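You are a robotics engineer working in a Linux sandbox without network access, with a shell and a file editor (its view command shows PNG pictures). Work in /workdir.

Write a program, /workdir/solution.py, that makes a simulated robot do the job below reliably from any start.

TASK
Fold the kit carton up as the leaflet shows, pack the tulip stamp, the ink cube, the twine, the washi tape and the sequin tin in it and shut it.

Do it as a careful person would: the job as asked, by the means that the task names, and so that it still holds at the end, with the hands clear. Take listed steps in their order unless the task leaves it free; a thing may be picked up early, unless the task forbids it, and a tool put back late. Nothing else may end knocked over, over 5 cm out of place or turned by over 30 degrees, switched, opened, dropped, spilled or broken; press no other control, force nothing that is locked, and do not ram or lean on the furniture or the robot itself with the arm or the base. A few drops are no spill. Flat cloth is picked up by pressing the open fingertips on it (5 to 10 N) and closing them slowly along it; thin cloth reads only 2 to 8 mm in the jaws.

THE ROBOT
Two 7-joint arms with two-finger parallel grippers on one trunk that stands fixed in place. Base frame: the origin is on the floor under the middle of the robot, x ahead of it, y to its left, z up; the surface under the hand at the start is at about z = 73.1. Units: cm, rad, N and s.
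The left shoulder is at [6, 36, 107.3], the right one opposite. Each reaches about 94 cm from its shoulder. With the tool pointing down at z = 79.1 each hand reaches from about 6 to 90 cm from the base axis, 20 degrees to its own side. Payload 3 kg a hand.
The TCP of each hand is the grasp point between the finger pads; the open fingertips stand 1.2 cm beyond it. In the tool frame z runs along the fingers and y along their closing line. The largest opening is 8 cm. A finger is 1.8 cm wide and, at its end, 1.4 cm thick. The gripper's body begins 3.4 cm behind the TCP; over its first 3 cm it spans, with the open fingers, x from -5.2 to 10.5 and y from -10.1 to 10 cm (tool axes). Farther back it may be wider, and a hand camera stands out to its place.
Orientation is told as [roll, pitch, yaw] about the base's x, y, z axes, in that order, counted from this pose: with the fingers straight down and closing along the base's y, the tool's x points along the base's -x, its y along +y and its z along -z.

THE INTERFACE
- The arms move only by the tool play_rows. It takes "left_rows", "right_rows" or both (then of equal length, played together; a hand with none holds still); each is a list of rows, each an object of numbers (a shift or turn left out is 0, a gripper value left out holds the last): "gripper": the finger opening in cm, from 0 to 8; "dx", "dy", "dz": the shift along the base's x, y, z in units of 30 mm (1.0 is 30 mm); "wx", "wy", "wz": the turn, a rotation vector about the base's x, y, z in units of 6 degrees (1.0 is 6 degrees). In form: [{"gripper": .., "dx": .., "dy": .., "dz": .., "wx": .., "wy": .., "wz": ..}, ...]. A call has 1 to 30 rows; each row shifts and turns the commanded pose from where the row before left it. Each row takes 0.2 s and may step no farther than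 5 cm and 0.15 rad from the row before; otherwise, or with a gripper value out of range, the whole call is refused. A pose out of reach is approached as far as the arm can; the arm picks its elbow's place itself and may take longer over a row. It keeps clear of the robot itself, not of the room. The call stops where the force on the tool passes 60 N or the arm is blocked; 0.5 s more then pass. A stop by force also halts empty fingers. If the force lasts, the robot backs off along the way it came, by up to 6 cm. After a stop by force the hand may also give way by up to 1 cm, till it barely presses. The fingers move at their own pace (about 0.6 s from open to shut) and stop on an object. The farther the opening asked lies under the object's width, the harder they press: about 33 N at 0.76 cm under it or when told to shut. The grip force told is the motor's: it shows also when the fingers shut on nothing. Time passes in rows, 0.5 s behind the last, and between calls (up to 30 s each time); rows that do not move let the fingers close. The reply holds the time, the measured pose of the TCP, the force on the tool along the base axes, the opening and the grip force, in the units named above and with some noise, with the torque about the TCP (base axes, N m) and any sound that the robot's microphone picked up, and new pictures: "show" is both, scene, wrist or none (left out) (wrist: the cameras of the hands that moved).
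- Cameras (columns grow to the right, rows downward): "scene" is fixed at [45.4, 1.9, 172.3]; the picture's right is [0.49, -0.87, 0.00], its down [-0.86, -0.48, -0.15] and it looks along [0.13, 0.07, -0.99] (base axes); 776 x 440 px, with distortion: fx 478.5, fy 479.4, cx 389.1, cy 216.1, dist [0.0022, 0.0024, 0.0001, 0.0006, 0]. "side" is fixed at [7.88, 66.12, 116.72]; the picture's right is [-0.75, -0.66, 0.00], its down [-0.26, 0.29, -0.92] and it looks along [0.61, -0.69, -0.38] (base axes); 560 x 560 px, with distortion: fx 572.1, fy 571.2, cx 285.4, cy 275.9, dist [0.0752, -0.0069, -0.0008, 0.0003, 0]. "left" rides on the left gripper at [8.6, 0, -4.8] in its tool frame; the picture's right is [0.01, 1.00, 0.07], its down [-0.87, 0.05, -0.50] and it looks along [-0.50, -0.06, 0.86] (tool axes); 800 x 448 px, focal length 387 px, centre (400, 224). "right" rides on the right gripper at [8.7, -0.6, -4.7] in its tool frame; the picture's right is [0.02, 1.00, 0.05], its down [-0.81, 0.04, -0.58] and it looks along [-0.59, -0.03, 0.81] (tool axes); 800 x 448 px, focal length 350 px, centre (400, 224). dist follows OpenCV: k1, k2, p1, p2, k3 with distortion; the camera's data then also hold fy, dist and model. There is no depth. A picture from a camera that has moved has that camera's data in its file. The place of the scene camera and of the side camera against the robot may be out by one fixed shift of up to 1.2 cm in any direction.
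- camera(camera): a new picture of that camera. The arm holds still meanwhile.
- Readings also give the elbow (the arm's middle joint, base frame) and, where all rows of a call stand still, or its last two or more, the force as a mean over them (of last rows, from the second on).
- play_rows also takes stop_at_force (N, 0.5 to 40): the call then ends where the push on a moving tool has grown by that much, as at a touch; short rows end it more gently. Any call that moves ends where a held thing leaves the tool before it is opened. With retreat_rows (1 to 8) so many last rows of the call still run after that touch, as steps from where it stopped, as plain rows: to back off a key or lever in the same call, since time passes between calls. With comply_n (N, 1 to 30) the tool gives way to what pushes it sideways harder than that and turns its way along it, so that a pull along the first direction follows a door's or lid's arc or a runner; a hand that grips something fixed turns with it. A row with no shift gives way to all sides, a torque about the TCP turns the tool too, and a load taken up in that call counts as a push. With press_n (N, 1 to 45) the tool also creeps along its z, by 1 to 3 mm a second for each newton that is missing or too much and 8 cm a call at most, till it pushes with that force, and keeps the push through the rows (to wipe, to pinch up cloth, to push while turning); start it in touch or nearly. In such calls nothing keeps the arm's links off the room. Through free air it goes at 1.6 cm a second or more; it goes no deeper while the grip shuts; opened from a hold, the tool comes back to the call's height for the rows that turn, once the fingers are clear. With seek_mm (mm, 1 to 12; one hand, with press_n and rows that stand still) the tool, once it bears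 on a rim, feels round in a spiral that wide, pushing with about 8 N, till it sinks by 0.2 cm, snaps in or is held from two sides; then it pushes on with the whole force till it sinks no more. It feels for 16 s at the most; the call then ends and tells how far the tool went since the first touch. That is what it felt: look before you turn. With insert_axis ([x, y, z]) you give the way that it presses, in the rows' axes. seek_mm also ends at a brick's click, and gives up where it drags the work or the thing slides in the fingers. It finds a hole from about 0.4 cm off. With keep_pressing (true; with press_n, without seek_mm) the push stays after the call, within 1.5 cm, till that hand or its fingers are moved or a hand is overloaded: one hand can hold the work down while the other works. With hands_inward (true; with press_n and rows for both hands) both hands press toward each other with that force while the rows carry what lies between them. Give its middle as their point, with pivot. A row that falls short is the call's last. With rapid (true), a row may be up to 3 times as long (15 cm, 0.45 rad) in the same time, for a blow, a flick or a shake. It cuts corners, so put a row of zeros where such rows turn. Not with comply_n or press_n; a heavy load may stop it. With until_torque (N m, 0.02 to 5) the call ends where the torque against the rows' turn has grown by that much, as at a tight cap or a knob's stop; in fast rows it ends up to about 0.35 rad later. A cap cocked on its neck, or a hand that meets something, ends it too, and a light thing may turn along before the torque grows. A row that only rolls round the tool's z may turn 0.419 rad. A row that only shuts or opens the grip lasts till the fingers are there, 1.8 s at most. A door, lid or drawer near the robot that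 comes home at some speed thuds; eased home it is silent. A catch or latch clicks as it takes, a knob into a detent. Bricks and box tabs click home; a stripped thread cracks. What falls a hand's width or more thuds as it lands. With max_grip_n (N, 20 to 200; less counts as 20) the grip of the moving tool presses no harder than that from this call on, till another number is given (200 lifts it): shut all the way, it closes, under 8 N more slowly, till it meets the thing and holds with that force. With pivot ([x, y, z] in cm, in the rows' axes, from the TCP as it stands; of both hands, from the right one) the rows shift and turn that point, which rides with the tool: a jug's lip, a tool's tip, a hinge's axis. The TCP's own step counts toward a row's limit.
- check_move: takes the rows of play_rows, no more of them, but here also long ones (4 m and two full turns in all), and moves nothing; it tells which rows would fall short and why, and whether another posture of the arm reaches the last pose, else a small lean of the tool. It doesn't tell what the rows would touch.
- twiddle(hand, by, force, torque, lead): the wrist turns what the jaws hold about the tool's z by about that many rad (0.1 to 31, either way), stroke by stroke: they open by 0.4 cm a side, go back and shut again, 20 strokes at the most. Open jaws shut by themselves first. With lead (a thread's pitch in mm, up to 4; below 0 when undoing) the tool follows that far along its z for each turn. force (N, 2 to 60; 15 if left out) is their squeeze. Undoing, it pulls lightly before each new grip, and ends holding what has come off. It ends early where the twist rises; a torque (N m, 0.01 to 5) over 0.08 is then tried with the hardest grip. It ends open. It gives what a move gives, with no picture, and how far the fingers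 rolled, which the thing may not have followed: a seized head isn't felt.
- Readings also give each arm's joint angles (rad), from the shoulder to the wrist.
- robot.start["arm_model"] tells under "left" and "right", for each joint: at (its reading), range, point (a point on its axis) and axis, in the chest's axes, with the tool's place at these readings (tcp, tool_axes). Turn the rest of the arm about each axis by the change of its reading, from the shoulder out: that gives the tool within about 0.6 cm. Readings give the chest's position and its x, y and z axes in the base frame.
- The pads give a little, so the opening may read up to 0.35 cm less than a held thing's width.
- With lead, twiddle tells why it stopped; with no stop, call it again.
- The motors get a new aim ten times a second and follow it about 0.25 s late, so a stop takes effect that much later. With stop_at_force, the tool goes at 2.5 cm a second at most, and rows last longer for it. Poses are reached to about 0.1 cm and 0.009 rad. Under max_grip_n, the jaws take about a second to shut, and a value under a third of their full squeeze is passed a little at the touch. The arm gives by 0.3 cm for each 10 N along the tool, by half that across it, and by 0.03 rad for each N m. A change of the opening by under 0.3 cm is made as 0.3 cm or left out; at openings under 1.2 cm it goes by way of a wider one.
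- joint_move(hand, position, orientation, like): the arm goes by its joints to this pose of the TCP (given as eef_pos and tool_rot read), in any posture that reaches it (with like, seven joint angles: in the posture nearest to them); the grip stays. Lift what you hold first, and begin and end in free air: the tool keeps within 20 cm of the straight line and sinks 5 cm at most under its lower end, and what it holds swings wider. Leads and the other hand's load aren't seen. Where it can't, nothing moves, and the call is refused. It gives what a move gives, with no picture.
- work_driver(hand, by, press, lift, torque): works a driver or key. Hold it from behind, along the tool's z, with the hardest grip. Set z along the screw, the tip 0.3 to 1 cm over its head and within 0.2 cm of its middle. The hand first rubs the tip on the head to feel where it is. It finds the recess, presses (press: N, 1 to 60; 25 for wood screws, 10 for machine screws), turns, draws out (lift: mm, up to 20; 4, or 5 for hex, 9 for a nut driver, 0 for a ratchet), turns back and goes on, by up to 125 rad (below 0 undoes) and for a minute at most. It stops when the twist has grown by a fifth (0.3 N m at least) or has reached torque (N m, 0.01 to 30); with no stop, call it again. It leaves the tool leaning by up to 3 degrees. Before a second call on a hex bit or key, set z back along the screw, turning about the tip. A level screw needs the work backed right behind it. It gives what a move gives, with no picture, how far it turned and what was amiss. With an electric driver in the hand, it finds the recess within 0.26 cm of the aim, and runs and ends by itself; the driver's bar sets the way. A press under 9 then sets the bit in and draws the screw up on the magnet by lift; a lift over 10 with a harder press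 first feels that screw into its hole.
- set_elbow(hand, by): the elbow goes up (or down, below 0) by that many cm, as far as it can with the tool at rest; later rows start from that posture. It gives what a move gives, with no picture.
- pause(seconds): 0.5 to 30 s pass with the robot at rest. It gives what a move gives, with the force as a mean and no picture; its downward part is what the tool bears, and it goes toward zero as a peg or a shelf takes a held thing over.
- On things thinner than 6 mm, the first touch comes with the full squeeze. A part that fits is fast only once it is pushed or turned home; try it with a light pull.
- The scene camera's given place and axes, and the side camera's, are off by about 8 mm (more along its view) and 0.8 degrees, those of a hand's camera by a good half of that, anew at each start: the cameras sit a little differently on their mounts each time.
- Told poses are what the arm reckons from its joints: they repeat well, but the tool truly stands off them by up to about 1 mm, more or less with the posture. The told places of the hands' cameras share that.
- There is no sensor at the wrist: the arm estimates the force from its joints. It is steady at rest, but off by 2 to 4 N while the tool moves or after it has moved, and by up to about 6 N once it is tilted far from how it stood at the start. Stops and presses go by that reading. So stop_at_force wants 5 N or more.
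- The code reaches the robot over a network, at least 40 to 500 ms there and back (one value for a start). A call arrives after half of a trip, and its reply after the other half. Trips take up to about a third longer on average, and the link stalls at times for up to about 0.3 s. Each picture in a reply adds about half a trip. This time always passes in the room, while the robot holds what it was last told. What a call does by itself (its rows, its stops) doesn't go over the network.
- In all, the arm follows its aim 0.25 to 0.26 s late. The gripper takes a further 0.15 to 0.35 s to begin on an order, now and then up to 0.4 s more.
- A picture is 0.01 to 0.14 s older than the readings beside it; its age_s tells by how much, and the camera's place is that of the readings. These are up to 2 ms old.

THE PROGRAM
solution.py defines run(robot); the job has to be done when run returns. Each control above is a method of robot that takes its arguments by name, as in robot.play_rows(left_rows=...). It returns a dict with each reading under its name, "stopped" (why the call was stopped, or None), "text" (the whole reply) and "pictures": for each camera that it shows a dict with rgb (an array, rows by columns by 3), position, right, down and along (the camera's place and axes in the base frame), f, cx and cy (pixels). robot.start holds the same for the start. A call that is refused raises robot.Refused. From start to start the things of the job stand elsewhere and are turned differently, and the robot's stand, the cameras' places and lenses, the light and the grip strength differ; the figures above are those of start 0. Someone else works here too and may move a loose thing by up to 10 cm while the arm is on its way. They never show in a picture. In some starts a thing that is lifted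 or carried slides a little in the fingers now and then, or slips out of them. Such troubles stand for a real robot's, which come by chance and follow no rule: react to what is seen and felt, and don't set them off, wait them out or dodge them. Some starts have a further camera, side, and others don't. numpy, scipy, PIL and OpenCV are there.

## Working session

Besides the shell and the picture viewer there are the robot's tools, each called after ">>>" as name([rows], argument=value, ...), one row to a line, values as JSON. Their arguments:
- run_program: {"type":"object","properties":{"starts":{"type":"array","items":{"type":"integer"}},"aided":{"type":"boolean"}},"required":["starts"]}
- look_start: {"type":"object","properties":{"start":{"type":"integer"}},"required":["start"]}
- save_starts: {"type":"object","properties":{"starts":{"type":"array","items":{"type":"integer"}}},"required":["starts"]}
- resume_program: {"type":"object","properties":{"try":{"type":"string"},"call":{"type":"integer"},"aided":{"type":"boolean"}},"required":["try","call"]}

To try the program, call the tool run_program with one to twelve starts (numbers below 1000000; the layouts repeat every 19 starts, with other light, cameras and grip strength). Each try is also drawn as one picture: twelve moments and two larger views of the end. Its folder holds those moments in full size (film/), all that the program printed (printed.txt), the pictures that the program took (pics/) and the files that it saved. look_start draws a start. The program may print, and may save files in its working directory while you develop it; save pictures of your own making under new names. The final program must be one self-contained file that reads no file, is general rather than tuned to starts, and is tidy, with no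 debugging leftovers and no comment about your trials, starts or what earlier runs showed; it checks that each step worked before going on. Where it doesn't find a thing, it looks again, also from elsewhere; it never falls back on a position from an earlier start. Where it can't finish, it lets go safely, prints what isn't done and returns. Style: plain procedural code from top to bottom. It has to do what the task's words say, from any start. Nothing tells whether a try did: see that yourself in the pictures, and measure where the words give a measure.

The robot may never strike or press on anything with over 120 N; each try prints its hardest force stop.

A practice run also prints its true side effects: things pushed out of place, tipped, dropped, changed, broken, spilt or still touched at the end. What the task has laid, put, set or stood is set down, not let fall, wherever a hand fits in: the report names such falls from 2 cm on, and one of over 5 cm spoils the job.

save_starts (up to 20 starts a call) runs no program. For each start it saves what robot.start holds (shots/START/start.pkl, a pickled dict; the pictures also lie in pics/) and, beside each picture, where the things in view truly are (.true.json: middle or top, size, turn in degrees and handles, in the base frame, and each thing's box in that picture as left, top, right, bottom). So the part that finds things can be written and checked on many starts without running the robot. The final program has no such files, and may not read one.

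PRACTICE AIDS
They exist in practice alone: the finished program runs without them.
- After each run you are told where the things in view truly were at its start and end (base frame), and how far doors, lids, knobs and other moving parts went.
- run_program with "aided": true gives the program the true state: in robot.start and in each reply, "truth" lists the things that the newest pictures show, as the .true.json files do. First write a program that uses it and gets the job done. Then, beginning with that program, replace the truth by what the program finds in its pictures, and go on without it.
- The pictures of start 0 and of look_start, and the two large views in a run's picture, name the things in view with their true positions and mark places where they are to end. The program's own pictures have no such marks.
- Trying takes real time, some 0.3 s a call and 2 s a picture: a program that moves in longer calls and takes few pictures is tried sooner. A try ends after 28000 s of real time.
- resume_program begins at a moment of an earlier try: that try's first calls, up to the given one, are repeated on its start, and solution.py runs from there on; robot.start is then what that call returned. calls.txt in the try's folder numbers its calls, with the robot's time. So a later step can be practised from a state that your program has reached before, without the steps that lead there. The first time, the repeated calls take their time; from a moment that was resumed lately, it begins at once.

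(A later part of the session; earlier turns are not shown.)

```bash
cd /workdir && ls && ls dev && wc -l dev/p?.py && cat b.sh && cat dev/p1.py
```

```text
__pycache__
b.sh
dev
jobs
last.sh
mk.sh
mont.py
pics
runs
shots
solution.py
start0
v
carton.py
dbg.py
dry.py
e1.py
e10.py
e2.py
e3.py
e4.py
e5.py
e6.py
e7.py
e8.py
e9.py
ed.py
fake.py
kin.py
lay.py
lib0.py
mkjobs.py
ops.py
p1.py
p2.py
p3.py
p4.py
p5.py
p6.py
remap.py
s2.py
scan.py
scan2.py
top.py
v1.py
v2.py
v3.py
v4.py
v5.py
v6.py
v7.py
  273 dev/p1.py
   96 dev/p2.py
  237 dev/p3.py
  241 dev/p4.py
  372 dev/p5.py
   50 dev/p6.py
 1269 total
#!/bin/bash
# dev build: b.sh "stop='x',troubles=1" [job file to resume]
cd /workdir; cat dev/p[1-6].py dev/dbg.py > solution.py; echo "CFG.update($1)" >> solution.py
[ -n "$2" ] && echo "CFG['resume']='$(cat $2)'" >> solution.py
python3 -m py_compile solution.py
"""Fold the kit carton, pack the five craft things in it and shut it.

Lengths are in cm and angles in degrees. Unless said otherwise, places are in the carton's frame:
the origin is on the table under the middle of the carton's floor, y points to the lid and z up.
"""
import re
from types import SimpleNamespace

import cv2
import numpy as np
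from scipy.spatial import cKDTree
from scipy.spatial.transform import Rotation

X, Y, Z = np.eye(3)
HANDS = {'left': 1, 'right': -1}    # and the side of the robot that each is on
ENDS = {-1: 'near', 1: 'far'}       # the carton's sides along its x, as the robot sees them
DOWN = np.diag([-1., 1., -1.])      # the tool's axes with the fingers straight down
TIP = 1.18                          # from the TCP to the end of the fingers
CARD = .3                           # thickness of the card
WALL, LID, FLAP = 5.1, 16.28, 4.19  # lengths of the panels
FINE, COARSE = .15, .5              # pitches of the views from above
THING_HEIGHT = 1.95
THINGS = {'washi tape': ((4.4,), 1), 'ink cube': ((3.55, 3.55), 90), 'tulip stamp': ((3.6, 4.4), 180),
          'twine': ((3.8,), 1), 'sequin tin': ((4.5,), 1)}      # usual size of the top, and its symmetry

job = SimpleNamespace()             # the robot, its last reply and all that has been found out


class Trouble(Exception):
    """A step did not work."""


# ---------------------------------------------------------------- geometry

def vec(*numbers):
    return np.array(numbers, float)


def cos_sin(angle):
    return np.cos(np.radians(angle)), np.sin(np.radians(angle))


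def rot(turn):
    """The matrix of a rotation vector."""
    return cv2.Rodrigues(np.radians(turn))[0]


def wrap(angle, period=360):
    return (angle + period / 2) % period - period / 2


def grid(low, high, pitch):
    """Points of a plane, rows along x and columns along y."""
    return np.stack(np.meshgrid(*map(np.arange, low, high, (pitch, pitch)), indexing='ij'), -1)


def disc(radius):
    return cv2.getStructuringElement(cv2.MORPH_ELLIPSE, (2 * round(radius) + 1,) * 2)


def die_cut():
    """The flat blank: for each panel its parent, a point of its crease, the way it points and its outline."""
    def whole(half):
        return half + [(-x, y) for x, y in half[::-1]]
    panels = {
        'floor': (None, (0, 0), Y, whole([(8.17, -8.68), (8.17, 8.68)])),
        'front': ('floor', (0, -8.68), -Y, whole([(8.34, -8.68), (8.34, -13.78)])),
        'top': ('front', (0, -13.78), -Y, whole([(7.9, -13.78), (7.9, -14.44)])),
        'inner': ('top', (0, -14.44), -Y, whole([(7.9, -14.44), (7.6, -19.3)])),
        'back': ('floor', (0, 8.68), Y, whole([(8.17, 8.68), (8.17, 13.78)])),
        'lid': ('back', (0, 13.78), Y, whole([(7.75, 13.78), (7.75, 30.06)])),
        'flap': ('lid', (0, 30.06), Y, whole([(7.1, 30.06), (5.95, 34.25)]))}
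    side = [(8.17, -8.32), (13.27, -8.32), (13.27, 8.32), (8.17, 8.32)]
    ear = [(8.49, 8.32), (13.1, 8.32), (13.1, 12.3), (12.1, 14.2), (8.49, 14.2)]
    wing = [(7.75, 14.25), (9.2, 14.9), (10.3, 16), (11.2, 17.4), (11.9, 19.2), (11.9, 27.7), (7.75, 29.3)]
    tab = [(2.85, -19.3), (2.85, -19.6), (6.15, -19.6), (6.15, -19.3)]
    for name, s in (('near', -1), ('far', 1)):
        panels[name + ' side'] = ('floor', (s * 8.17, 0), s * X, vec(*side) * (s, 1))
        panels[name + ' front ear'] = (name + ' side', (0, -8.32), -Y, vec(*ear) * (s, -1))
        panels[name + ' back ear'] = (name + ' side', (0, 8.32), Y, vec(*ear) * (s, 1))
        panels[name + ' wing'] = ('lid', (s * 7.72, 0), s * X, vec(*wing) * (s, 1))
        panels[name + ' tab'] = ('inner', (0, -19.3), -Y, vec(*tab) * (s, 1))
    return panels


def rim(outline):
    """Points along an outline: on the card's lower face, on its upper face, and a little farther along."""
    corners = vec(*outline)
    here, ahead = [], []
    for a, b in zip(corners, np.roll(corners, -1, 0)):
        points = np.linspace(a, b, int(np.linalg.norm(b - a) / .5) + 2)[:-1]
        here.append(points)
        ahead.append(points + .1 * (b - a) / np.linalg.norm(b - a))
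    return np.stack([np.insert(np.vstack(p), 2, z, 1) for p, z in ((here, 0), (here, CARD), (ahead, 0))])


PLAN = grid((10, -75), (110, 75), COARSE)      # the cells of all maps, in the base frame
PANELS = die_cut()
RIMS = {name: rim(panel[3]) for name, panel in PANELS.items()}
CUTS = np.cumsum([points.shape[1] for points in RIMS.values()])[:-1]


def frame(state=None):
    """Origin and axes of the carton's frame in the base frame."""
    state = state or job.state
    return vec(state['x'], state['y'], state['z']), rot(state['yaw'] * Z)


def carton_rims(state):
    """The rims of all panels in the base frame, folded to the angles in state."""
    placed = {None: frame(state)}
    for name, (parent, crease, way, _) in PANELS.items():
        origin, axes = placed[parent]
        if state[name]:
            crease, fold = vec(*crease, CARD / 2), rot(state[name] * vec(way[1], -way[0], 0))
            origin, axes = origin + axes @ (crease - fold @ crease), axes @ fold
        placed[name] = origin, axes
    return np.concatenate([placed[name][0] + RIMS[name] @ placed[name][1].T for name in PANELS], 1)


def fill_panels(shape, pixels):
    mask = np.zeros(shape[:2], np.uint8)
    for panel in np.split(pixels[:2], CUTS, 1):
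        hull = cv2.convexHull(np.round(np.clip(panel, -9999, 9999) * 8).astype(np.int32).reshape(-1, 2))
        cv2.fillConvexPoly(mask, hull, 1, shift=3)
    return mask


def cells(points):
    """Column and row on the maps of points of the base frame."""
    return (points[..., :2] - PLAN[0, 0])[..., ::-1] / COARSE


def footprint(state):
    return fill_panels(PLAN.shape, cells(carton_rims(state)))


# ---------------------------------------------------------------- seeing the carton

def camera_pose(picture, state):
    """Place and axes of a picture's camera, with the error of its mount taken out."""
    error = vec(*[state[picture['name'], i] for i in range(6)])
    axes = np.column_stack([picture['right'], picture['down'], picture['along']])
    return picture['position'] + axes @ error[:3], axes @ rot(error[3:])


def project(picture, points, state=None):
    """Pixels of points of the base frame."""
    place, axes = camera_pose(picture, state or job.state)
    seen = (points - place) @ axes
    flat = seen[..., :2] / np.maximum(seen[..., 2:], 1)
    if 'dist' in picture:
        k1, k2, p1, p2, k3 = picture['dist']
        r2 = np.minimum((flat ** 2).sum(-1, keepdims=True), 2)
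        flat = flat * (1 + r2 * (k1 + r2 * (k2 + r2 * k3)) + 2 * flat @ vec([p2], [p1])) + r2 * vec(p2, p1)
    return flat * (picture['f'], picture.get('fy', picture['f'])) + (picture['cx'] - .5, picture['cy'] - .5)


def sample(image, pixels, outside=0):
    """An image's values at a list or a grid of pixels."""
    grid = np.clip(pixels, -9, 9999).astype(np.float32).reshape(-1, pixels.shape[-2], 2)
    values = cv2.remap(image, grid, None, cv2.INTER_LINEAR, borderValue=(outside,) * 4)
    return values.reshape(pixels.shape[:-1] + image.shape[2:])


def from_above(picture, points, height):
    """The picture's colours at these points, so high over the table; 0 where it doesn't show them."""
    rgb = picture['rgb']
    if picture['name'] in HANDS:
        rgb = rgb[:int(.72 * len(rgb))]     # the fingers fill the rest
    pixels = project(picture, np.insert(points, 2, job.state['z'] + height, -1))
    shown = ((pixels > 1) & (pixels < vec(*rgb.shape[1::-1]) - 2)).all(-1, keepdims=True)
    return sample(rgb.astype(np.float32), pixels) * shown


def warmth(rgb):
    """High on the card, low on the table, and in between on the robot."""
    rgb = cv2.GaussianBlur(rgb.astype(np.float32), (0, 0), 1)
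    return (rgb[..., 0] - rgb[..., 2]) / (rgb.sum(-1) + 30)


def silhouette(picture, state):
    return fill_panels(picture['rgb'].shape, project(picture, carton_rims(state), state))


def mark_card(picture):
    """Add to a picture where it shows card (1) or table (-1), and the edges between them with their normals."""
    tone = warmth(picture['rgb'])
    mask = silhouette(picture, job.state)
    around = cv2.dilate(mask, np.ones((61, 61), np.uint8)) > mask
    card = np.percentile(tone[mask > 0] if mask.any() else tone, 60)
    table = np.percentile(tone[around] if around.any() else tone, 25)
    tone = (tone - table) / np.clip(card - table, .12, .35) - .5
    inside = (tone > 0).astype(np.uint8)
    rows, columns = np.nonzero(inside - cv2.erode(inside, None))
    slope = np.column_stack([g[rows, columns] for g in np.gradient(tone)[::-1]])
    steep = np.linalg.norm(slope, axis=1, keepdims=True) + 1e-6
    normals = -slope / steep
    pixels = np.column_stack([columns, rows]) + normals * tone[rows, columns, None] / steep
    sharp = np.flatnonzero(steep[:, 0] > .08)[:30000]
    pixels, normals = np.vstack([pixels[sharp], (0, 0)]), np.vstack([normals[sharp], (0, 0)])
    real = (sample(tone, pixels + 3 * normals) < -.2) & (sample(tone, pixels - 3 * normals) > .15)
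    real[-1] = True
    picture['card'] = (tone > .2).astype(int) - (tone < -.3)
    picture['edges'] = cKDTree(np.hstack([pixels, 30 * normals])[real])


def match(picture, state, reach):
    """Pair the outline that state predicts with the edges seen within reach (cm) of it."""
    rims = carton_rims(state)
    pixels = project(picture, rims, state)
    mask = fill_panels(picture['rgb'].shape, pixels)
    along = pixels[2] - pixels[0]
    normals = along[:, ::-1] * (1, -1) / (np.linalg.norm(along, axis=1, keepdims=True) + 1e-9)
    index = np.tile(np.arange(len(normals)), 2)
    normals = np.vstack([normals, -normals])
    face = (((pixels[1] - pixels[0])[index] * normals).sum(1) > 0).astype(int)
    at = pixels[face, index]
    bare = (sample(mask, at + 2.5 * normals, 1) == 0) & (sample(mask, at + 6 * normals, 1) == 0)
    face, index, at, normals = face[bare], index[bare], at[bare], normals[bare]
    size = np.linalg.norm(rims[0, index] - picture['position'], axis=1) / picture['f']
    gap, nearest = picture['edges'].query(np.hstack([at, 30 * normals]))
    found = picture['edges'].data[nearest]
    agree = (found[:, 2:] * normals).sum(1) > 25
    miss = np.linalg.norm(found[:, :2] - at, axis=1) / (reach / size + 1.5)
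    across = ((found[:, :2] - at) * normals).sum(1) / (reach / size + 1)
    weight = agree * (miss < 2.5) * np.clip(1 - across ** 2, 0, 1)
    return face, index, found[:, :2], normals, weight


def fit(pictures, state, spread, reaches=(2, 2, 1, 1, .5, .5, .25, .15, .15)):
    """Move the entries of state named in spread (their uncertainty) until the outline fits the pictures.

    Gives the new state, and how many cm of the outline were seen where they belong.
    """
    for picture in pictures:
        if 'edges' not in picture:
            mark_card(picture)

    def moved(shift):
        return {**state, **{key: state[key] + s * spread[key] for key, s in zip(spread, shift)}}

    def errors(shift):
        trial = moved(shift)
        rims = carton_rims(trial)
        return np.concatenate([4 * shift] + [
            weight * ((project(picture, rims[face, index], trial) - found) * normals).sum(1)
            for picture, (face, index, found, normals, weight) in zip(pictures, pairs)])

    shift = np.zeros(len(spread))
    for reach in reaches:
        pairs = [match(picture, moved(shift), reach) for picture in pictures]
        now = errors(shift)
        slopes = np.column_stack([(errors(shift + step) - now) / .01 for step in .01 * np.eye(len(shift))])
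        shift -= np.linalg.lstsq(slopes, now, rcond=None)[0]
    seen = np.zeros(len(carton_rims(state)[0]))
    for _, index, _, _, weight in pairs:
        np.maximum.at(seen, index, weight)
    return moved(shift), seen.sum() / 2


def search(picture, yaws):
    """The carton's likeliest pose anywhere in a picture."""
    card = np.clip(warmth(from_above(picture, PLAN, 0)) / .1, -1, 1)
    row, column = np.array(card.shape) // 2
    best = -np.inf, None
    for yaw in yaws:
        shape = footprint({**job.state, 'x': PLAN[row, column, 0], 'y': PLAN[row, column, 1], 'yaw': yaw})
        score = cv2.filter2D(card, -1, 3. * shape - 2 * cv2.dilate(shape, disc(6)), borderType=cv2.BORDER_CONSTANT)
        if score.max() > best[0]:
            x, y = PLAN.reshape(-1, 2)[score.argmax()]
            best = score.max(), {**job.state, 'x': x, 'y': y, 'yaw': yaw}
    return best[1]
```

```bash
cd /workdir && cat dev/p2.py dev/p3.py
```

```text
# ---------------------------------------------------------------- seeing the table and the things

def bare_table(picture, around):
    """The cells where a picture shows the smooth surface that most of the cells in around belong to."""
    colours = from_above(picture, PLAN, 0)
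    shown = colours[..., 1] > 0
    around = around & shown
    if around.sum() < 600:
        return around & False
    tones = cv2.medianBlur(np.log(colours + 15).astype(np.float32), 3)
    tint = np.dstack([np.diff(tones), tones[..., 1]])
    bluer = around & (tint[..., 1] >= np.median(tint[around, 1]))
    off = abs(tint - np.median(tint[bluer], 0))
    smooth = cv2.morphologyEx(tones, cv2.MORPH_GRADIENT, disc(1)).max(-1) < .17
    _, patches = cv2.connectedComponents(cv2.erode(np.uint8(smooth & shown & (off < (.25, .2, 1)).all(-1)), disc(1)))
    sure = np.bincount(patches[around & (off < (.08, .06, .3)).all(-1) & (patches > 0)], minlength=patches.max() + 1)
    return cv2.dilate(np.uint8(sure[patches] > 60), disc(2)) > 0


def map_table(pictures):
    """Find the table's front left corner, the bare places on and beside it, and the room to anything large."""
    carton = cv2.dilate(footprint(job.state), disc(2)) > 0
    around = cv2.dilate(footprint(job.state), disc(12 / COARSE)) > carton
    bare = np.any([bare_table(picture, around) for picture in pictures], 0)
    if bare.sum() < 500:
        raise Trouble('the table was not seen')
    fits = []
    for yaw in np.arange(-25, 25, .5):
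        inward = PLAN[bare] @ rot(yaw * Z)[:2, :2] * (1, -1)
        corner = np.percentile(inward, .2, axis=0)
        fits.append(((inward < corner + 1.5).sum(), yaw, tuple(corner)))
    _, yaw, corner = max(fits)
    axes = rot(yaw * Z)[:2, :2] * (1, -1)
    inward = PLAN @ axes - corner
    beside = (abs(inward - (15, -13)) < (13, 10)).all(-1) & ~carton
    bare |= np.any([bare_table(picture, beside) for picture in pictures], 0) & (inward[..., 1] < -1)
    job.bare = (bare | carton & (inward[..., 1] > 0)) & (inward[..., 0] > 0)
    covered = np.uint8(~bare & ~carton & (inward[..., 0] > 0))
    large = cv2.dilate(cv2.erode(covered, disc(3.5 / COARSE)), disc(5.5 / COARSE)) & covered
    job.room = (cv2.distanceTransform(1 - large, cv2.DIST_L2, 5) - cv2.distanceTransform(large, cv2.DIST_L2, 5)) * COARSE
    job.table = SimpleNamespace(corner=axes @ corner, axes=axes, yaw=yaw)


def edge_field(image, faint):
    """Strength and doubled direction of the edges in an image; steps well over faint all count alike."""
    down, right = np.gradient(cv2.GaussianBlur(image, (0, 0), .7).reshape(*image.shape[:2], -1), axis=(0, 1))
    field = np.dstack([(right ** 2 - down ** 2).sum(-1), (2 * right * down).sum(-1)])
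    return field / (np.linalg.norm(field, axis=-1, keepdims=True) + faint ** 2)


def top_face(size, yaw):
    """The edge field of a disc (one length) or of a rectangle (two lengths), summing to one."""
    points = grid((-3.3, -3.3), (3.4, 3.4), FINE) @ rot(yaw * Z)[:2, :2]
    beyond = np.linalg.norm(points, axis=-1) - size / 2 if len(size) == 1 else (abs(points) - size / 2).max(-1)
    field = edge_field(np.clip(.5 - beyond / FINE, 0, 1), 9)
    return (field / np.linalg.norm(field, axis=-1).sum()).astype(np.float32)


def spot_things(picture, low, high):
    """The things that a picture shows between two corners: each by the outline of its top and by its colours."""
    points = grid(low, high, FINE)
    colours = from_above(picture, points, THING_HEIGHT)
    tones = np.log(colours + 15)
    red, green, blue = np.moveaxis(tones, -1, 0)
    field = edge_field(tones, .05)

    def mean(values, radius):
        patch = disc(radius / FINE)
        return cv2.filter2D(values.astype(np.float32), -1, patch / patch.sum())

    scarlet = (red - green > .55) & (red - blue > .5)
    leafy = (green - red > .08) & (green - blue > .25)
    purple = (np.minimum(red, blue) - green > .1) & (red + blue - 2 * green > .55) & (red - blue < .4)
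    lettered = mean(np.linalg.norm(edge_field(tones, .1), axis=-1), 1.1)
    pale = np.clip((mean(green, 1.4) - cv2.erode(mean(green, .2), disc(2.7 / FINE))) / .3, 0, 1)
    cues = {'washi tape': mean(purple, 2.2) / .25,
            'ink cube': np.minimum(mean(scarlet, 2) / .08, mean(abs(red - blue) < .4, 1.4) / .4),
            'tulip stamp': np.minimum(mean(scarlet, 1.6) / .04, 4 * mean(red - blue > .3, 1.5) - 2),
            'twine': np.minimum(mean(leafy, 3) / .02 + .8, pale) * (lettered < .1),
            'sequin tin': pale * (lettered >= .1) * (mean(scarlet, 2) < .02)}
    allowed = (sample(job.room, cells(points)) > 0) & (mean(colours[..., 1] == 0, 2) < .01)
    found = {}
    for name, (size, symmetry) in THINGS.items():
        for scale in (.9, .95, 1, 1.05, 1.1):
            for yaw in np.arange(0, symmetry, 7.5):
                face = top_face(vec(*size) * scale, yaw)
                score = sum(cv2.filter2D(field[..., i], -1, face[..., i]) for i in (0, 1))
                score *= np.clip(cues[name], 0, 1) * allowed
                best = np.unravel_index(score.argmax(), score.shape)
                if score[best] > (found[name].score if name in found else .45):
                    found[name] = SimpleNamespace(at=points[best], yaw=yaw, size=vec(*size) * scale, score=score[best])
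        if name in found and found[name].score > .7:
            allowed &= np.linalg.norm(points - found[name].at, axis=-1) > 2.5
    return found


# ---------------------------------------------------------------- moving and looking

def tool(yaw, pitch=0, roll=0):
    """Axes of a hand. Yaw turns the side opposite its camera away from x, and pitch leans the hand to that side."""
    return rot(yaw * Z) @ rot(pitch * Y) @ rot(roll * X) @ DOWN


def heading(hand, axes):
    """The yaw of a hand, counted within the range of its wrist."""
    return wrap(np.degrees(np.arctan2(-axes[0, 1], axes[1, 1])) + 60 * HANDS[hand]) - 60 * HANDS[hand]


def local(place, axes, opening):
    """A waypoint of the base frame in the carton's frame."""
    origin, turn = frame()
    return (place - origin) @ turn, turn.T @ axes, opening


def measured(hand):
    axes = Rotation.from_euler('xyz', job.reply[hand + '_tool_rot']).as_matrix() @ DOWN
    return vec(*job.reply[hand + '_eef_pos']), axes


def turn_between(old, new):
    return Rotation.from_matrix(new @ old.T).as_rotvec(degrees=True)


def note(reply):
    job.reply = reply
    job.clicks += ' '.join(re.findall('heard:.*', reply['text'])).count('click')


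def dwell(seconds=9):
    """Keep still, so that a crease sets."""
    note(job.robot.pause(seconds=seconds))


def move(ways, step=3, turn=7, hold=1, **options):
    """Lead each hand through its waypoints (place, axes, opening), both in step."""
    origin, axes = frame()
    paths = {hand: [job.aim[hand]] for hand in HANDS}
    for i in range(max(map(len, ways.values()))):
        legs = {}
        for hand, path in paths.items():
            goal = ways[hand][i] if i < len(ways.get(hand, ())) else local(*path[-1])
            legs[hand] = origin + axes @ goal[0] - path[-1][0], turn_between(path[-1][1], axes @ goal[1]), goal[2]
        count = 1 + int(max(max(np.linalg.norm(s) / step, np.linalg.norm(t) / turn) for s, t, _ in legs.values()))
        for hand, (shift, twist, opening) in legs.items():
            place, held, _ = paths[hand][-1]
            paths[hand] += [(place + f * shift, rot(f * twist) @ held, opening) for f in np.linspace(0, 1, count + 1)[1:]]
    paths = {hand: path[1:] + path[-1:] * hold for hand, path in paths.items()}
    hands, stops = list(ways), 0
    while paths['left']:
        rows = {}
        for hand in hands:
            path = [job.aim[hand]] + paths[hand][:30]
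            rows[hand + '_rows'] = [dict(zip(('dx', 'dy', 'dz', 'wx', 'wy', 'wz', 'gripper'), map(float, (
                *(b[0] - a[0]) / 3, *turn_between(a[1], b[1]) / 6, np.clip(b[2], 0, 8))))) for a, b in zip(path, path[1:])]
            job.aim[hand] = path[-1]
        note(job.robot.play_rows(**rows, **options))
        done, why = 30, job.reply['stopped']
        if why:
            job.aim = {hand: (*measured(hand), job.aim[hand][2]) for hand in HANDS}
            hands, stops, row = HANDS, stops + 1, re.search(r'row (\d+)', why)
            if 'stop_at_force' in options:
                return
            if 'left the tool' not in why or job.held or stops > 5:
                raise Trouble(why)
            done = int(row[1]) - 1 if row else 0    # card that slides out of the jaws is no reason to stop
        paths = {hand: path[done:] for hand, path in paths.items()}
    for hand in ways:
        if np.linalg.norm(measured(hand)[0] - job.aim[hand][0]) > 2.5:
            job.aim[hand] = (*measured(hand), job.aim[hand][2])
            raise Trouble(f'the {hand} arm fell short')


def go(hand, *way, **options):
    move({hand: way}, **options)


def nudge(hand, shift=0, opening=None, **options):
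    place, axes, last = local(*job.aim[hand])
    go(hand, (place + shift, axes, last if opening is None else opening), **options)


def lift(hand, height=13):
    """Ease a hand off what it touches and raise it to this height."""
    place, axes, opening = local(*job.aim[hand])
    if place[2] < height - 2:
        go(hand, *[(place + rise * Z, axes, opening) for rise in (.5, 1, 1.5, 2, height - place[2])])
    if np.linalg.norm(measured(hand)[0] - job.aim[hand][0]) > .4:
        job.aim[hand] = (*measured(hand), opening)


def room_for(places, axes):
    """How far a hand stays from anything large with its TCP at these places of the base frame."""
    bulges = vec([0, 0, 0], [-5.2, 0, -5], [-3, 10, -5], [3, 10, -5], [-3, -10, -5], [3, -10, -5], [10.5, 0, -6],
                 [0, 5, -5], [0, -5, -5], [5, 0, -12], [-5, 0, -12])
    return sample(job.room, cells(places[:, None, :2] + (bulges @ axes.T)[:, :2]), 99).min(1)


def travel(hand, place, axes, opening, height=22):
    """Go up, across and down to a pose of the base frame, over whatever stands in the way."""
    start, old, _ = job.aim[hand]
    yaws = heading(hand, old), heading(hand, axes)
    tilt = turn_between(rot((yaws[1] - yaws[0]) * Z) @ old, axes)
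    way = [(start + f * (place - start), rot(f * tilt) @ rot(f * (yaws[1] - yaws[0]) * Z) @ old)
           for f in np.linspace(0, 1, 9)]
    if min(room_for(at[None], held)[0] for at, held in way) < 1.5:
        height = max(height, 16)
    lift(hand, height)
    way = [(vec(*at[:2], max(at[2], job.state['z'] + height)), held) for at, held in way] + [(place, axes)]
    go(hand, *[local(at, held, opening) for at, held in way], step=4, hold=2)


def come(hand, place, axes, opening):
    """Travel to a pose of the carton's frame."""
    origin, turn = frame()
    travel(hand, origin + turn @ place, turn @ axes, opening)


def park(**swings):
    """Take hands out of the way and out of the scene camera's view, with their elbows swung so far out (rad)."""
    for hand, swing in (swings or dict.fromkeys(HANDS, 0)).items():
        place = vec(40, 52 * HANDS[hand], 106)
        posture = vec(-.19, -.54, -.23, 2.62, -.14, 1.05, -.32) + swing * vec(-.8, 0, .75, 0, .45, 0, -.35)
        if np.linalg.norm(job.aim[hand][0] - place) > 3:
            travel(hand, place, tool(0), 8)
        if abs(posture - job.reply[hand + '_joint angles'])[::2].max() > .12:
            note(job.robot.joint_move(hand=hand, position=place.tolist(), orientation=[0, 0, 0], like=posture.tolist()))
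            job.aim[hand] = (*measured(hand), 8)


def snap(camera):
    return {**job.robot.camera(camera=camera)['pictures'][camera], 'name': camera}


def view(hand, point, axes, distance):
    """A picture from a hand's camera, aimed at a point of the table (base frame)."""
    place, along = job.mounts[hand]
    travel(hand, vec(*point[:2], job.state['z']) - axes @ (place + distance * along), axes, 8)
    return snap(hand)


def look(hand, *panels):
    """Bring the carton's pose and angles up to date. These panels may stand at any angle."""
    pictures = [snap(hand), snap('scene')]
    spread = {'x': 1, 'y': 1, 'yaw': 3, **{name: 6 for name in PANELS if job.state[name] or name in panels}}
    state, seen = fit(pictures, job.state, spread)
    elsewhere = fit(pictures, search(pictures[1], job.state['yaw'] + np.arange(-40, 41, 8)), spread)
    if elsewhere[1] > 1.2 * seen + 5:
        state, seen = elsewhere
    for name in panels:
        trials = [{**state, name: angle} for angle in range(0, 101, 5)]
        scores = [sum((p['card'] * silhouette(p, trial)).sum() for p in pictures) - 3 * abs(trial[name] - state[name])
                  for trial in trials]
        state, seen = fit(pictures, trials[np.argmax(scores)], spread)
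    if seen < 15:
        raise Trouble('the carton was not seen')
    job.state = state
    debug_look(seen, pictures)  #D


# ---------------------------------------------------------------- finding everything

def middle(state):
    """The middle of the flat blank in the base frame."""
    origin, axes = frame(state)
    return origin + axes @ (7.3 * Y)


def find_things(pictures, names):
    """Take the best sighting of each of these things in the pictures."""
    sightings = [spot_things(picture, (32, -55), (98, 66)) for picture in pictures]
    for name in names:
        job.things.pop(name, None)
    for _, name, i in sorted([(-found[name].score, name, i) for i, found in enumerate(sightings) for name in found]):
        apart = all(np.linalg.norm(sightings[i][name].at - other.at) > 2.5 for other in job.things.values())
        if name in names and name not in job.things and apart:
            job.things[name] = sightings[i][name]


def look_for(names):
    """Search the table for these things, from other places each time that one is missing."""
    for ahead, aside in ((78, 16), (58, 20), (80, 28)):
        pictures = []
        for hand, side in HANDS.items():
            park()
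            pictures.append(view(hand, (ahead, aside * side), tool(0, 10), 42))
        park()
        find_things(pictures + [snap('scene')], names)
        if all(name in job.things and job.things[name].score > .65 for name in names):
            break
    missing = [name for name in names if name not in job.things]
    if missing:
        raise Trouble('not found: ' + ', '.join(missing))


def survey():
    """Find the blank, the errors of the cameras' mounts, the table, the things and the table's height."""
    pictures = [snap('scene')]
    pose = {'x': 2, 'y': 2, 'yaw': 4}
    job.state = search(pictures[0], range(0, 360, 4))
    reverse = search(pictures[0], job.state['yaw'] + np.arange(168, 193, 4))
    job.state = max(fit(pictures, job.state, pose), fit(pictures, reverse, pose), key=lambda found: found[1])[0]
    for hand, side in HANDS.items():
        point = middle(job.state) + 8 * side * Y
        pictures += [view(hand, point - 6 * X, tool(0, 25), 42), view(hand, point + 8 * X, tool(0, 5), 40),
                     view(hand, point, tool(-70 * side, 10), 30), view(hand, point, tool(0, 10), 22)]
        park()
    mounts = {(camera, i): .8 if camera == 'scene' else .4 for camera in ('scene', *HANDS) for i in range(6)}
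    rough, reaches = job.state, (3, 2, 2, 1, 1, .5, .5, .25, .15, .15)
    job.state, seen = fit(pictures, rough, {**pose, **mounts, 'z': 1.5}, reaches)
    if seen < 70:
        raise Trouble('the blank was not found')
    map_table(pictures)
    look_for(THINGS)
    for thing in job.things.values():
        job.bare |= np.linalg.norm(PLAN - thing.at, axis=-1) < 4
    origin, axes = frame()
    spot = max((origin + y * axes[:, 1] for y in (0, 5, 10)),
               key=lambda at: min([9] + [np.linalg.norm(at[:2] - thing.at) for thing in job.things.values()]))
    travel('left', spot + 14 * Z, tool(0), 0)
    place, axes, _ = local(spot, tool(0), 0)
    look('left')
    go('left', (place + 14 * Z, axes, 0), (place + 3.2 * Z, axes, 0), hold=2)
    go('left', (place, axes, 0), step=.15, stop_at_force=8)
    height, touched = measured('left')[0][2] - TIP - CARD - .06, job.reply['stopped']
    lift('left')
    if not touched or abs(height - job.state['z']) > 1:
        raise Trouble('the table was not felt where it was seen')
    state = fit(pictures, {**rough, 'z': height}, {**pose, **mounts}, reaches)[0]
    job.state = {**state, **{key: job.state[key] for key in pose}}
    look('left')
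    job.pictures = pictures  #D
```

```bash
cd /workdir && cat dev/p4.py
```

```text
# ---------------------------------------------------------------- handling the things

def overreach(hand, places, axes):
    """By how much the arm is too short for its TCP to be at these places of the base frame."""
    to_flange = places - 21 * axes[:, 2] - job.shoulders[hand]
    along = to_flange @ axes[:, 2]
    return np.hypot(along, np.sqrt((to_flange ** 2).sum(-1) - along ** 2) - 8.8) - 71.3


def grip_place(at, axes):
    """Where the TCP goes so that the fingertips hold a thing at this point, clear of the table."""
    return np.insert(at, 2, job.state['z'] + .6 + .5 * abs(axes[2, 0]), -1) - axes[:, 2] * (.6, .6, TIP)


def grip_faults(hand, thing, places, axes, width, spare=0):
    """A measure of how much reach and room a hand lacks to grip a thing at each of these places."""
    others = vec((999, 999), *[other.at for other in job.things.values() if other is not thing])
    fingers = places[:, None, :2] + np.outer((-1, -.7, .7, 1), (width / 2 + 2) * axes[:2, 1])
    crowding = 3.8 - np.linalg.norm(fingers[:, :, None] - others, axis=-1).min((1, 2))
    room = room_for(places, axes) - 2 * spare
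    return vec(5 * (overreach(hand, places, axes) + spare), -room, (2 - room) / 6, crowding + spare / 2).clip(0).sum(0)


def plan_grip(name):
    """The easiest grip on a thing: hand, axes and width. The hand leans only to reach farther."""
    thing, grips = job.things[name], []
    for hand, side in HANDS.items():
        ahead, aside = thing.at - job.shoulders[hand][:2]
        for turn in range(-420, 421, 15):
            twist = side * (thing.yaw + turn - np.degrees(np.arctan2(aside, ahead)))
            skew = abs(wrap(turn, 90)) * (len(thing.size) - 1)
            if skew > 15 or not -185 < twist < 90:
                continue
            width = thing.size[0 if abs(wrap(turn, 180)) > 45 else -1]
            for pitch in (0, -10, -18, 20, 33):
                axes = tool(thing.yaw + turn, pitch)
                faults = grip_faults(hand, thing, grip_place(thing.at[None], axes), axes, width)[0]
                cost = abs(twist) / 10 + np.hypot(ahead, aside) / 2 + skew + abs(pitch) + 20 * bool(pitch)
                grips.append((cost + 60 * faults, hand, axes, width))
    return min(grips, key=lambda grip: grip[0])[1:]


def pick_up(name):
    """Look at a thing from close by and take it. Gives the hand and its axes."""
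    park()
    for _ in range(5):
        hand, axes, width = plan_grip(name)
        at = job.things[name].at
        park(**{other: 0 for other in HANDS if other != hand})
        travel(hand, grip_place(at, axes) + 12 * Z, axes, 8)
        found = spot_things(snap(hand), at - 14, at + 14)
        debug_found(name, hand, axes, found)  #D
        job.things.update({key: thing for key, thing in found.items() if thing.score > (.55 if key == name else .8)})
        if job.things[name].at is at:
            look_for([name])
        elif np.linalg.norm(job.things[name].at - at) < 2.5 and plan_grip(name)[0] == hand:
            break
    else:
        raise Trouble(f'the {name} was not seen clearly')
    hand, axes, width = plan_grip(name)
    place = grip_place(job.things[name].at, axes)
    travel(hand, place + 4 * Z, axes, width + 2.4, 12)
    go(hand, local(place, axes, width + 2.4), step=.6)
    nudge(hand, opening=0, hold=5, max_grip_n=25)
    if not -.8 < job.reply[hand + '_finger_gap'] - width < 1.2:
        raise Trouble(f'the {name} was not gripped')
    job.held = name
    return hand, axes


def set_down(hand, place, axes):
    """Carry the held thing to this pose of the TCP (base frame) and let go if it rests there. Tells whether it did."""
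    travel(hand, place + 7 * Z, axes, 0, 9)
    go(hand, local(place + .8 * Z, axes, 0), step=1, hold=2)
    go(hand, local(place - .9 * Z, axes, 0), step=.15, stop_at_force=7)
    width, rests = job.reply[hand + '_finger_gap'], bool(job.reply['stopped'])
    if width < 1.4:
        raise Trouble(f'the {job.held} slipped out of the fingers')
    if rests:
        job.things[job.held].at = (place + .6 * axes[:, 2])[:2]
        job.held = None
        nudge(hand, .15 * Z, width + 1, hold=3, max_grip_n=200)
    lift(hand)
    return rests


def put_aside(hand, axes, taken):
    """Set the held thing down on the nearest bare spot that isn't taken and where it can be gripped upright."""
    thing = job.things[job.held]
    while job.held:
        points = PLAN[(cv2.erode(np.uint8(job.bare), disc(3.5 / COARSE)) > 0) & (job.room > 4) & ~taken]
        for other in job.things.values():
            points = points[(np.linalg.norm(points - other.at, axis=1) > 6) | (other is thing)]
        if not len(points):
            raise Trouble('there is no room on the table')
        spots = []
        for yaw in np.arange(-180, 61, 30) * HANDS[hand]:
            turn = yaw - heading(hand, axes)
            turned = rot(turn * Z) @ axes
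            places = grip_place(points[:30000], turned)
            faults = sum(grip_faults(hand, thing, places, held, thing.size[-1], 1) for held in (turned, tool(yaw)))
            costs = np.linalg.norm(places[:, :2] - thing.at, axis=1) + abs(yaw) / 20 + 60 * faults
            spots.append((costs.min(), places[costs.argmin()], turned, turn))
        _, place, axes, turn = min(spots, key=lambda spot: spot[0])
        thing.yaw = wrap(thing.yaw + turn)
        if not set_down(hand, place, axes):
            job.bare &= np.linalg.norm(PLAN - place[:2], axis=-1) > 15


def in_carton(name):
    origin, axes = frame()
    return name in job.things and abs((job.things[name].at - origin[:2]) @ axes[:2, :2]).max() < 7


def pack():
    """Set the things in the carton in the shape of a cross, where the fingers fit in beside each."""
    slots = {'left': [(0, 0), (-5, 0), (5, 0), (0, -4.8), (0, 5)], 'right': [(0, 0), (0, 5), (0, -4.8), (5, 0), (-5, 0)]}
    for _ in range(12):
        waiting = [name for name in THINGS if not in_carton(name)]
        if not waiting:
            break
        hand, axes = pick_up(max(waiting, key=lambda name: job.things[name].at[1]))
        if axes[2, 2] > -.999:
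            put_aside(hand, axes, cv2.dilate(footprint(job.state), disc(13 / COARSE)) > 0)   # to take it upright
            continue
        origin, turn = frame()
        inside = [(job.things[name].at - origin[:2]) @ turn[:2, :2] for name in THINGS if in_carton(name)]
        slot = max(slots[hand], key=lambda at: min([4] + [np.linalg.norm(other - at) for other in inside]))
        axes = tool(-90 * HANDS[hand] if slot[1] else 0)
        travel(hand, origin + turn @ vec(17, 0, 10), turn @ axes, 0, 9)
        set_down(hand, grip_place((origin + turn @ vec(*slot, 0))[:2], DOWN) + (CARD + .05) * Z, turn @ axes)
    park(left=0)
    picture = view('right', frame()[0], frame()[1] @ tool(0, 30), 34)
    found = spot_things(picture, frame()[0][:2] - 10, frame()[0][:2] + 10)
    debug_found('all', 'right', DOWN, found)  #D
    job.things.update(found)
    if len(found) < len(THINGS):
        look_for(THINGS.keys() - found.keys())
    if not all(map(in_carton, THINGS)):
        raise Trouble('not all things are in the carton')


# ---------------------------------------------------------------- laying the blank out

def work_pose():
    """Where the blank is folded: across the robot along the table's front edge, the flap near its left end."""
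    x, y = job.table.corner + job.table.axes @ (13, 36.5)
    return {**job.state, 'x': max(x, 52), 'y': y, 'yaw': job.table.yaw / 2}


def blank_path():
    """Poses that take the blank to its place. In a half turn the lid goes round by the front."""
    goal = work_pose()
    turn = wrap(goal['yaw'] - job.state['yaw'] + 90) - 90
    path = []
    for f in np.linspace(0, 1, 21):
        yaw = job.state['yaw'] + f * turn
        at = middle(job.state) + min(1, f * max(1, abs(turn) / 50)) * (middle(goal) - middle(job.state))
        x, y, _ = at - rot(yaw * Z) @ (7.3 * Y)
        path.append({**job.state, 'x': x, 'y': y, 'yaw': yaw})
    return path


def make_room():
    """Move the things that lie on the blank, in its way, or where the hands will work."""
    for _ in range(12):
        path = blank_path()
        origin, axes = frame(path[-1])
        taken = (abs((PLAN - origin[:2]) @ axes[:2, :2] - (0, 4)) < (20.5, 35)).all(-1)
        taken |= cv2.dilate(np.max([footprint(state) for state in path], 0), disc(4.5 / COARSE)) > 0
        names = [name for name in THINGS if sample(np.uint8(taken), cells(job.things[name].at[None]))[0]]
        if not names:
            return
        hand, axes = pick_up(max(names, key=lambda name: job.things[name].at[1]))
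        put_aside(hand, axes, cv2.dilate(np.uint8(taken), disc(1.5 / COARSE)) > 0)
    raise Trouble('the things are still in the way')


def nest(hand, side, end, path):
    """How shut fingertips sit in a nook of the blank's outline, and for how many poses of the path they can follow.

    The nooks are beside the inner wall (end -1) and between ear and wing (end 1).
    """
    edges = [((7.85, -15.5), (1, 0)), ((10, -14.2), (0, -1))] if end < 0 else [((10.3, 16), (.82, -.57)), ((10, 14.2), (0, 1))]
    points, normals = (vec(*part) * (side, 1) for part in zip(*edges))
    nests = []
    for yaw in range(0, 360, 15 if end < 0 else 90):
        axes = tool(yaw)
        tips = vec(*[axes[:2] @ vec(i * .9, j * 1.4, 0) for i in (1, -1) for j in (1, -1)])
        place = vec(*np.linalg.solve(normals, (points * normals).sum(1) + (tips @ normals.T).max(0) + .15), TIP + .06)
        track = [(origin + turned @ place, turned @ axes) for origin, turned in map(frame, path)]
        room, short, twist = vec(*[(room_for(at[None], held)[0], overreach(hand, at, held),
                                    abs(heading(hand, held) + 55 * HANDS[hand])) for at, held in track]).T
        count = np.argmin(np.append((room > .5) & (short < 0) & (twist < 120), False))
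        cost = (twist + 60 * (3 - room).clip(0))[:count + 1].max() + 40 * bool(yaw % 90) + 40 * (end > 0) * abs(axes[1, 1])
        nests.append(SimpleNamespace(place=place, axes=axes, out=vec(*np.linalg.solve(normals, (.5, .5)), 0),
                                     count=count, cost=cost, aside=vec(*[at[1] for at, _ in track])))
    return min(nests, key=lambda found: (-found.count, found.cost))


def plan_stroke(path):
    """The two opposite nests that take the blank farthest along the path, and the poses it gets through."""
    strokes = []
    for side in (1, -1):
        for end in (1, -1):
            left, right = nest('left', side, end, path), nest('right', -side, -end, path)
            apart = left.aside - right.aside
            count = min(left.count, right.count, np.argmin(np.append(apart > 11, False)))
            strokes.append((-count, left.cost + right.cost - 3 * apart[:count + 1].min(), {'left': left, 'right': right}))
    count, _, nests = min(strokes, key=lambda stroke: stroke[:2])
    if count > -2:
        raise Trouble('the hands cannot get at the blank')
    return nests, path[:-count]


def lay_out():
    """Slide the blank to its place, caged between the fingertips of both hands."""
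    def at_nests(*offsets):
        return {hand: [(n.place + out * n.out + up * Z, n.axes, 0) for out, up in offsets] for hand, n in nests.items()}

    for _ in range(7):
        make_room()
        path = blank_path()
        if abs(path[-1]['yaw'] - path[0]['yaw']) < 4 and np.linalg.norm(frame(path[-1])[0] - frame()[0]) < 1.3:
            return
        nests, path = plan_stroke(path)
        park()
        for hand, n in nests.items():
            come(hand, n.place + n.out + 14 * Z, n.axes, 0)
        look('left')
        if np.linalg.norm(frame()[0] - frame(path[0])[0]) < 1:
            move(at_nests((1, 1)))
            move(at_nests((1, 0), (0, 0)), step=.3)
            move({hand: [local(origin + axes @ n.place, axes @ n.axes, 0) for origin, axes in map(frame, path)]
                  for hand, n in nests.items()}, step=.8)
            job.state = path[-1]
            move(at_nests((1, 0), (1, 1), (1, 14)))
            look('left')
    raise Trouble('the blank would not slide to its place')
```

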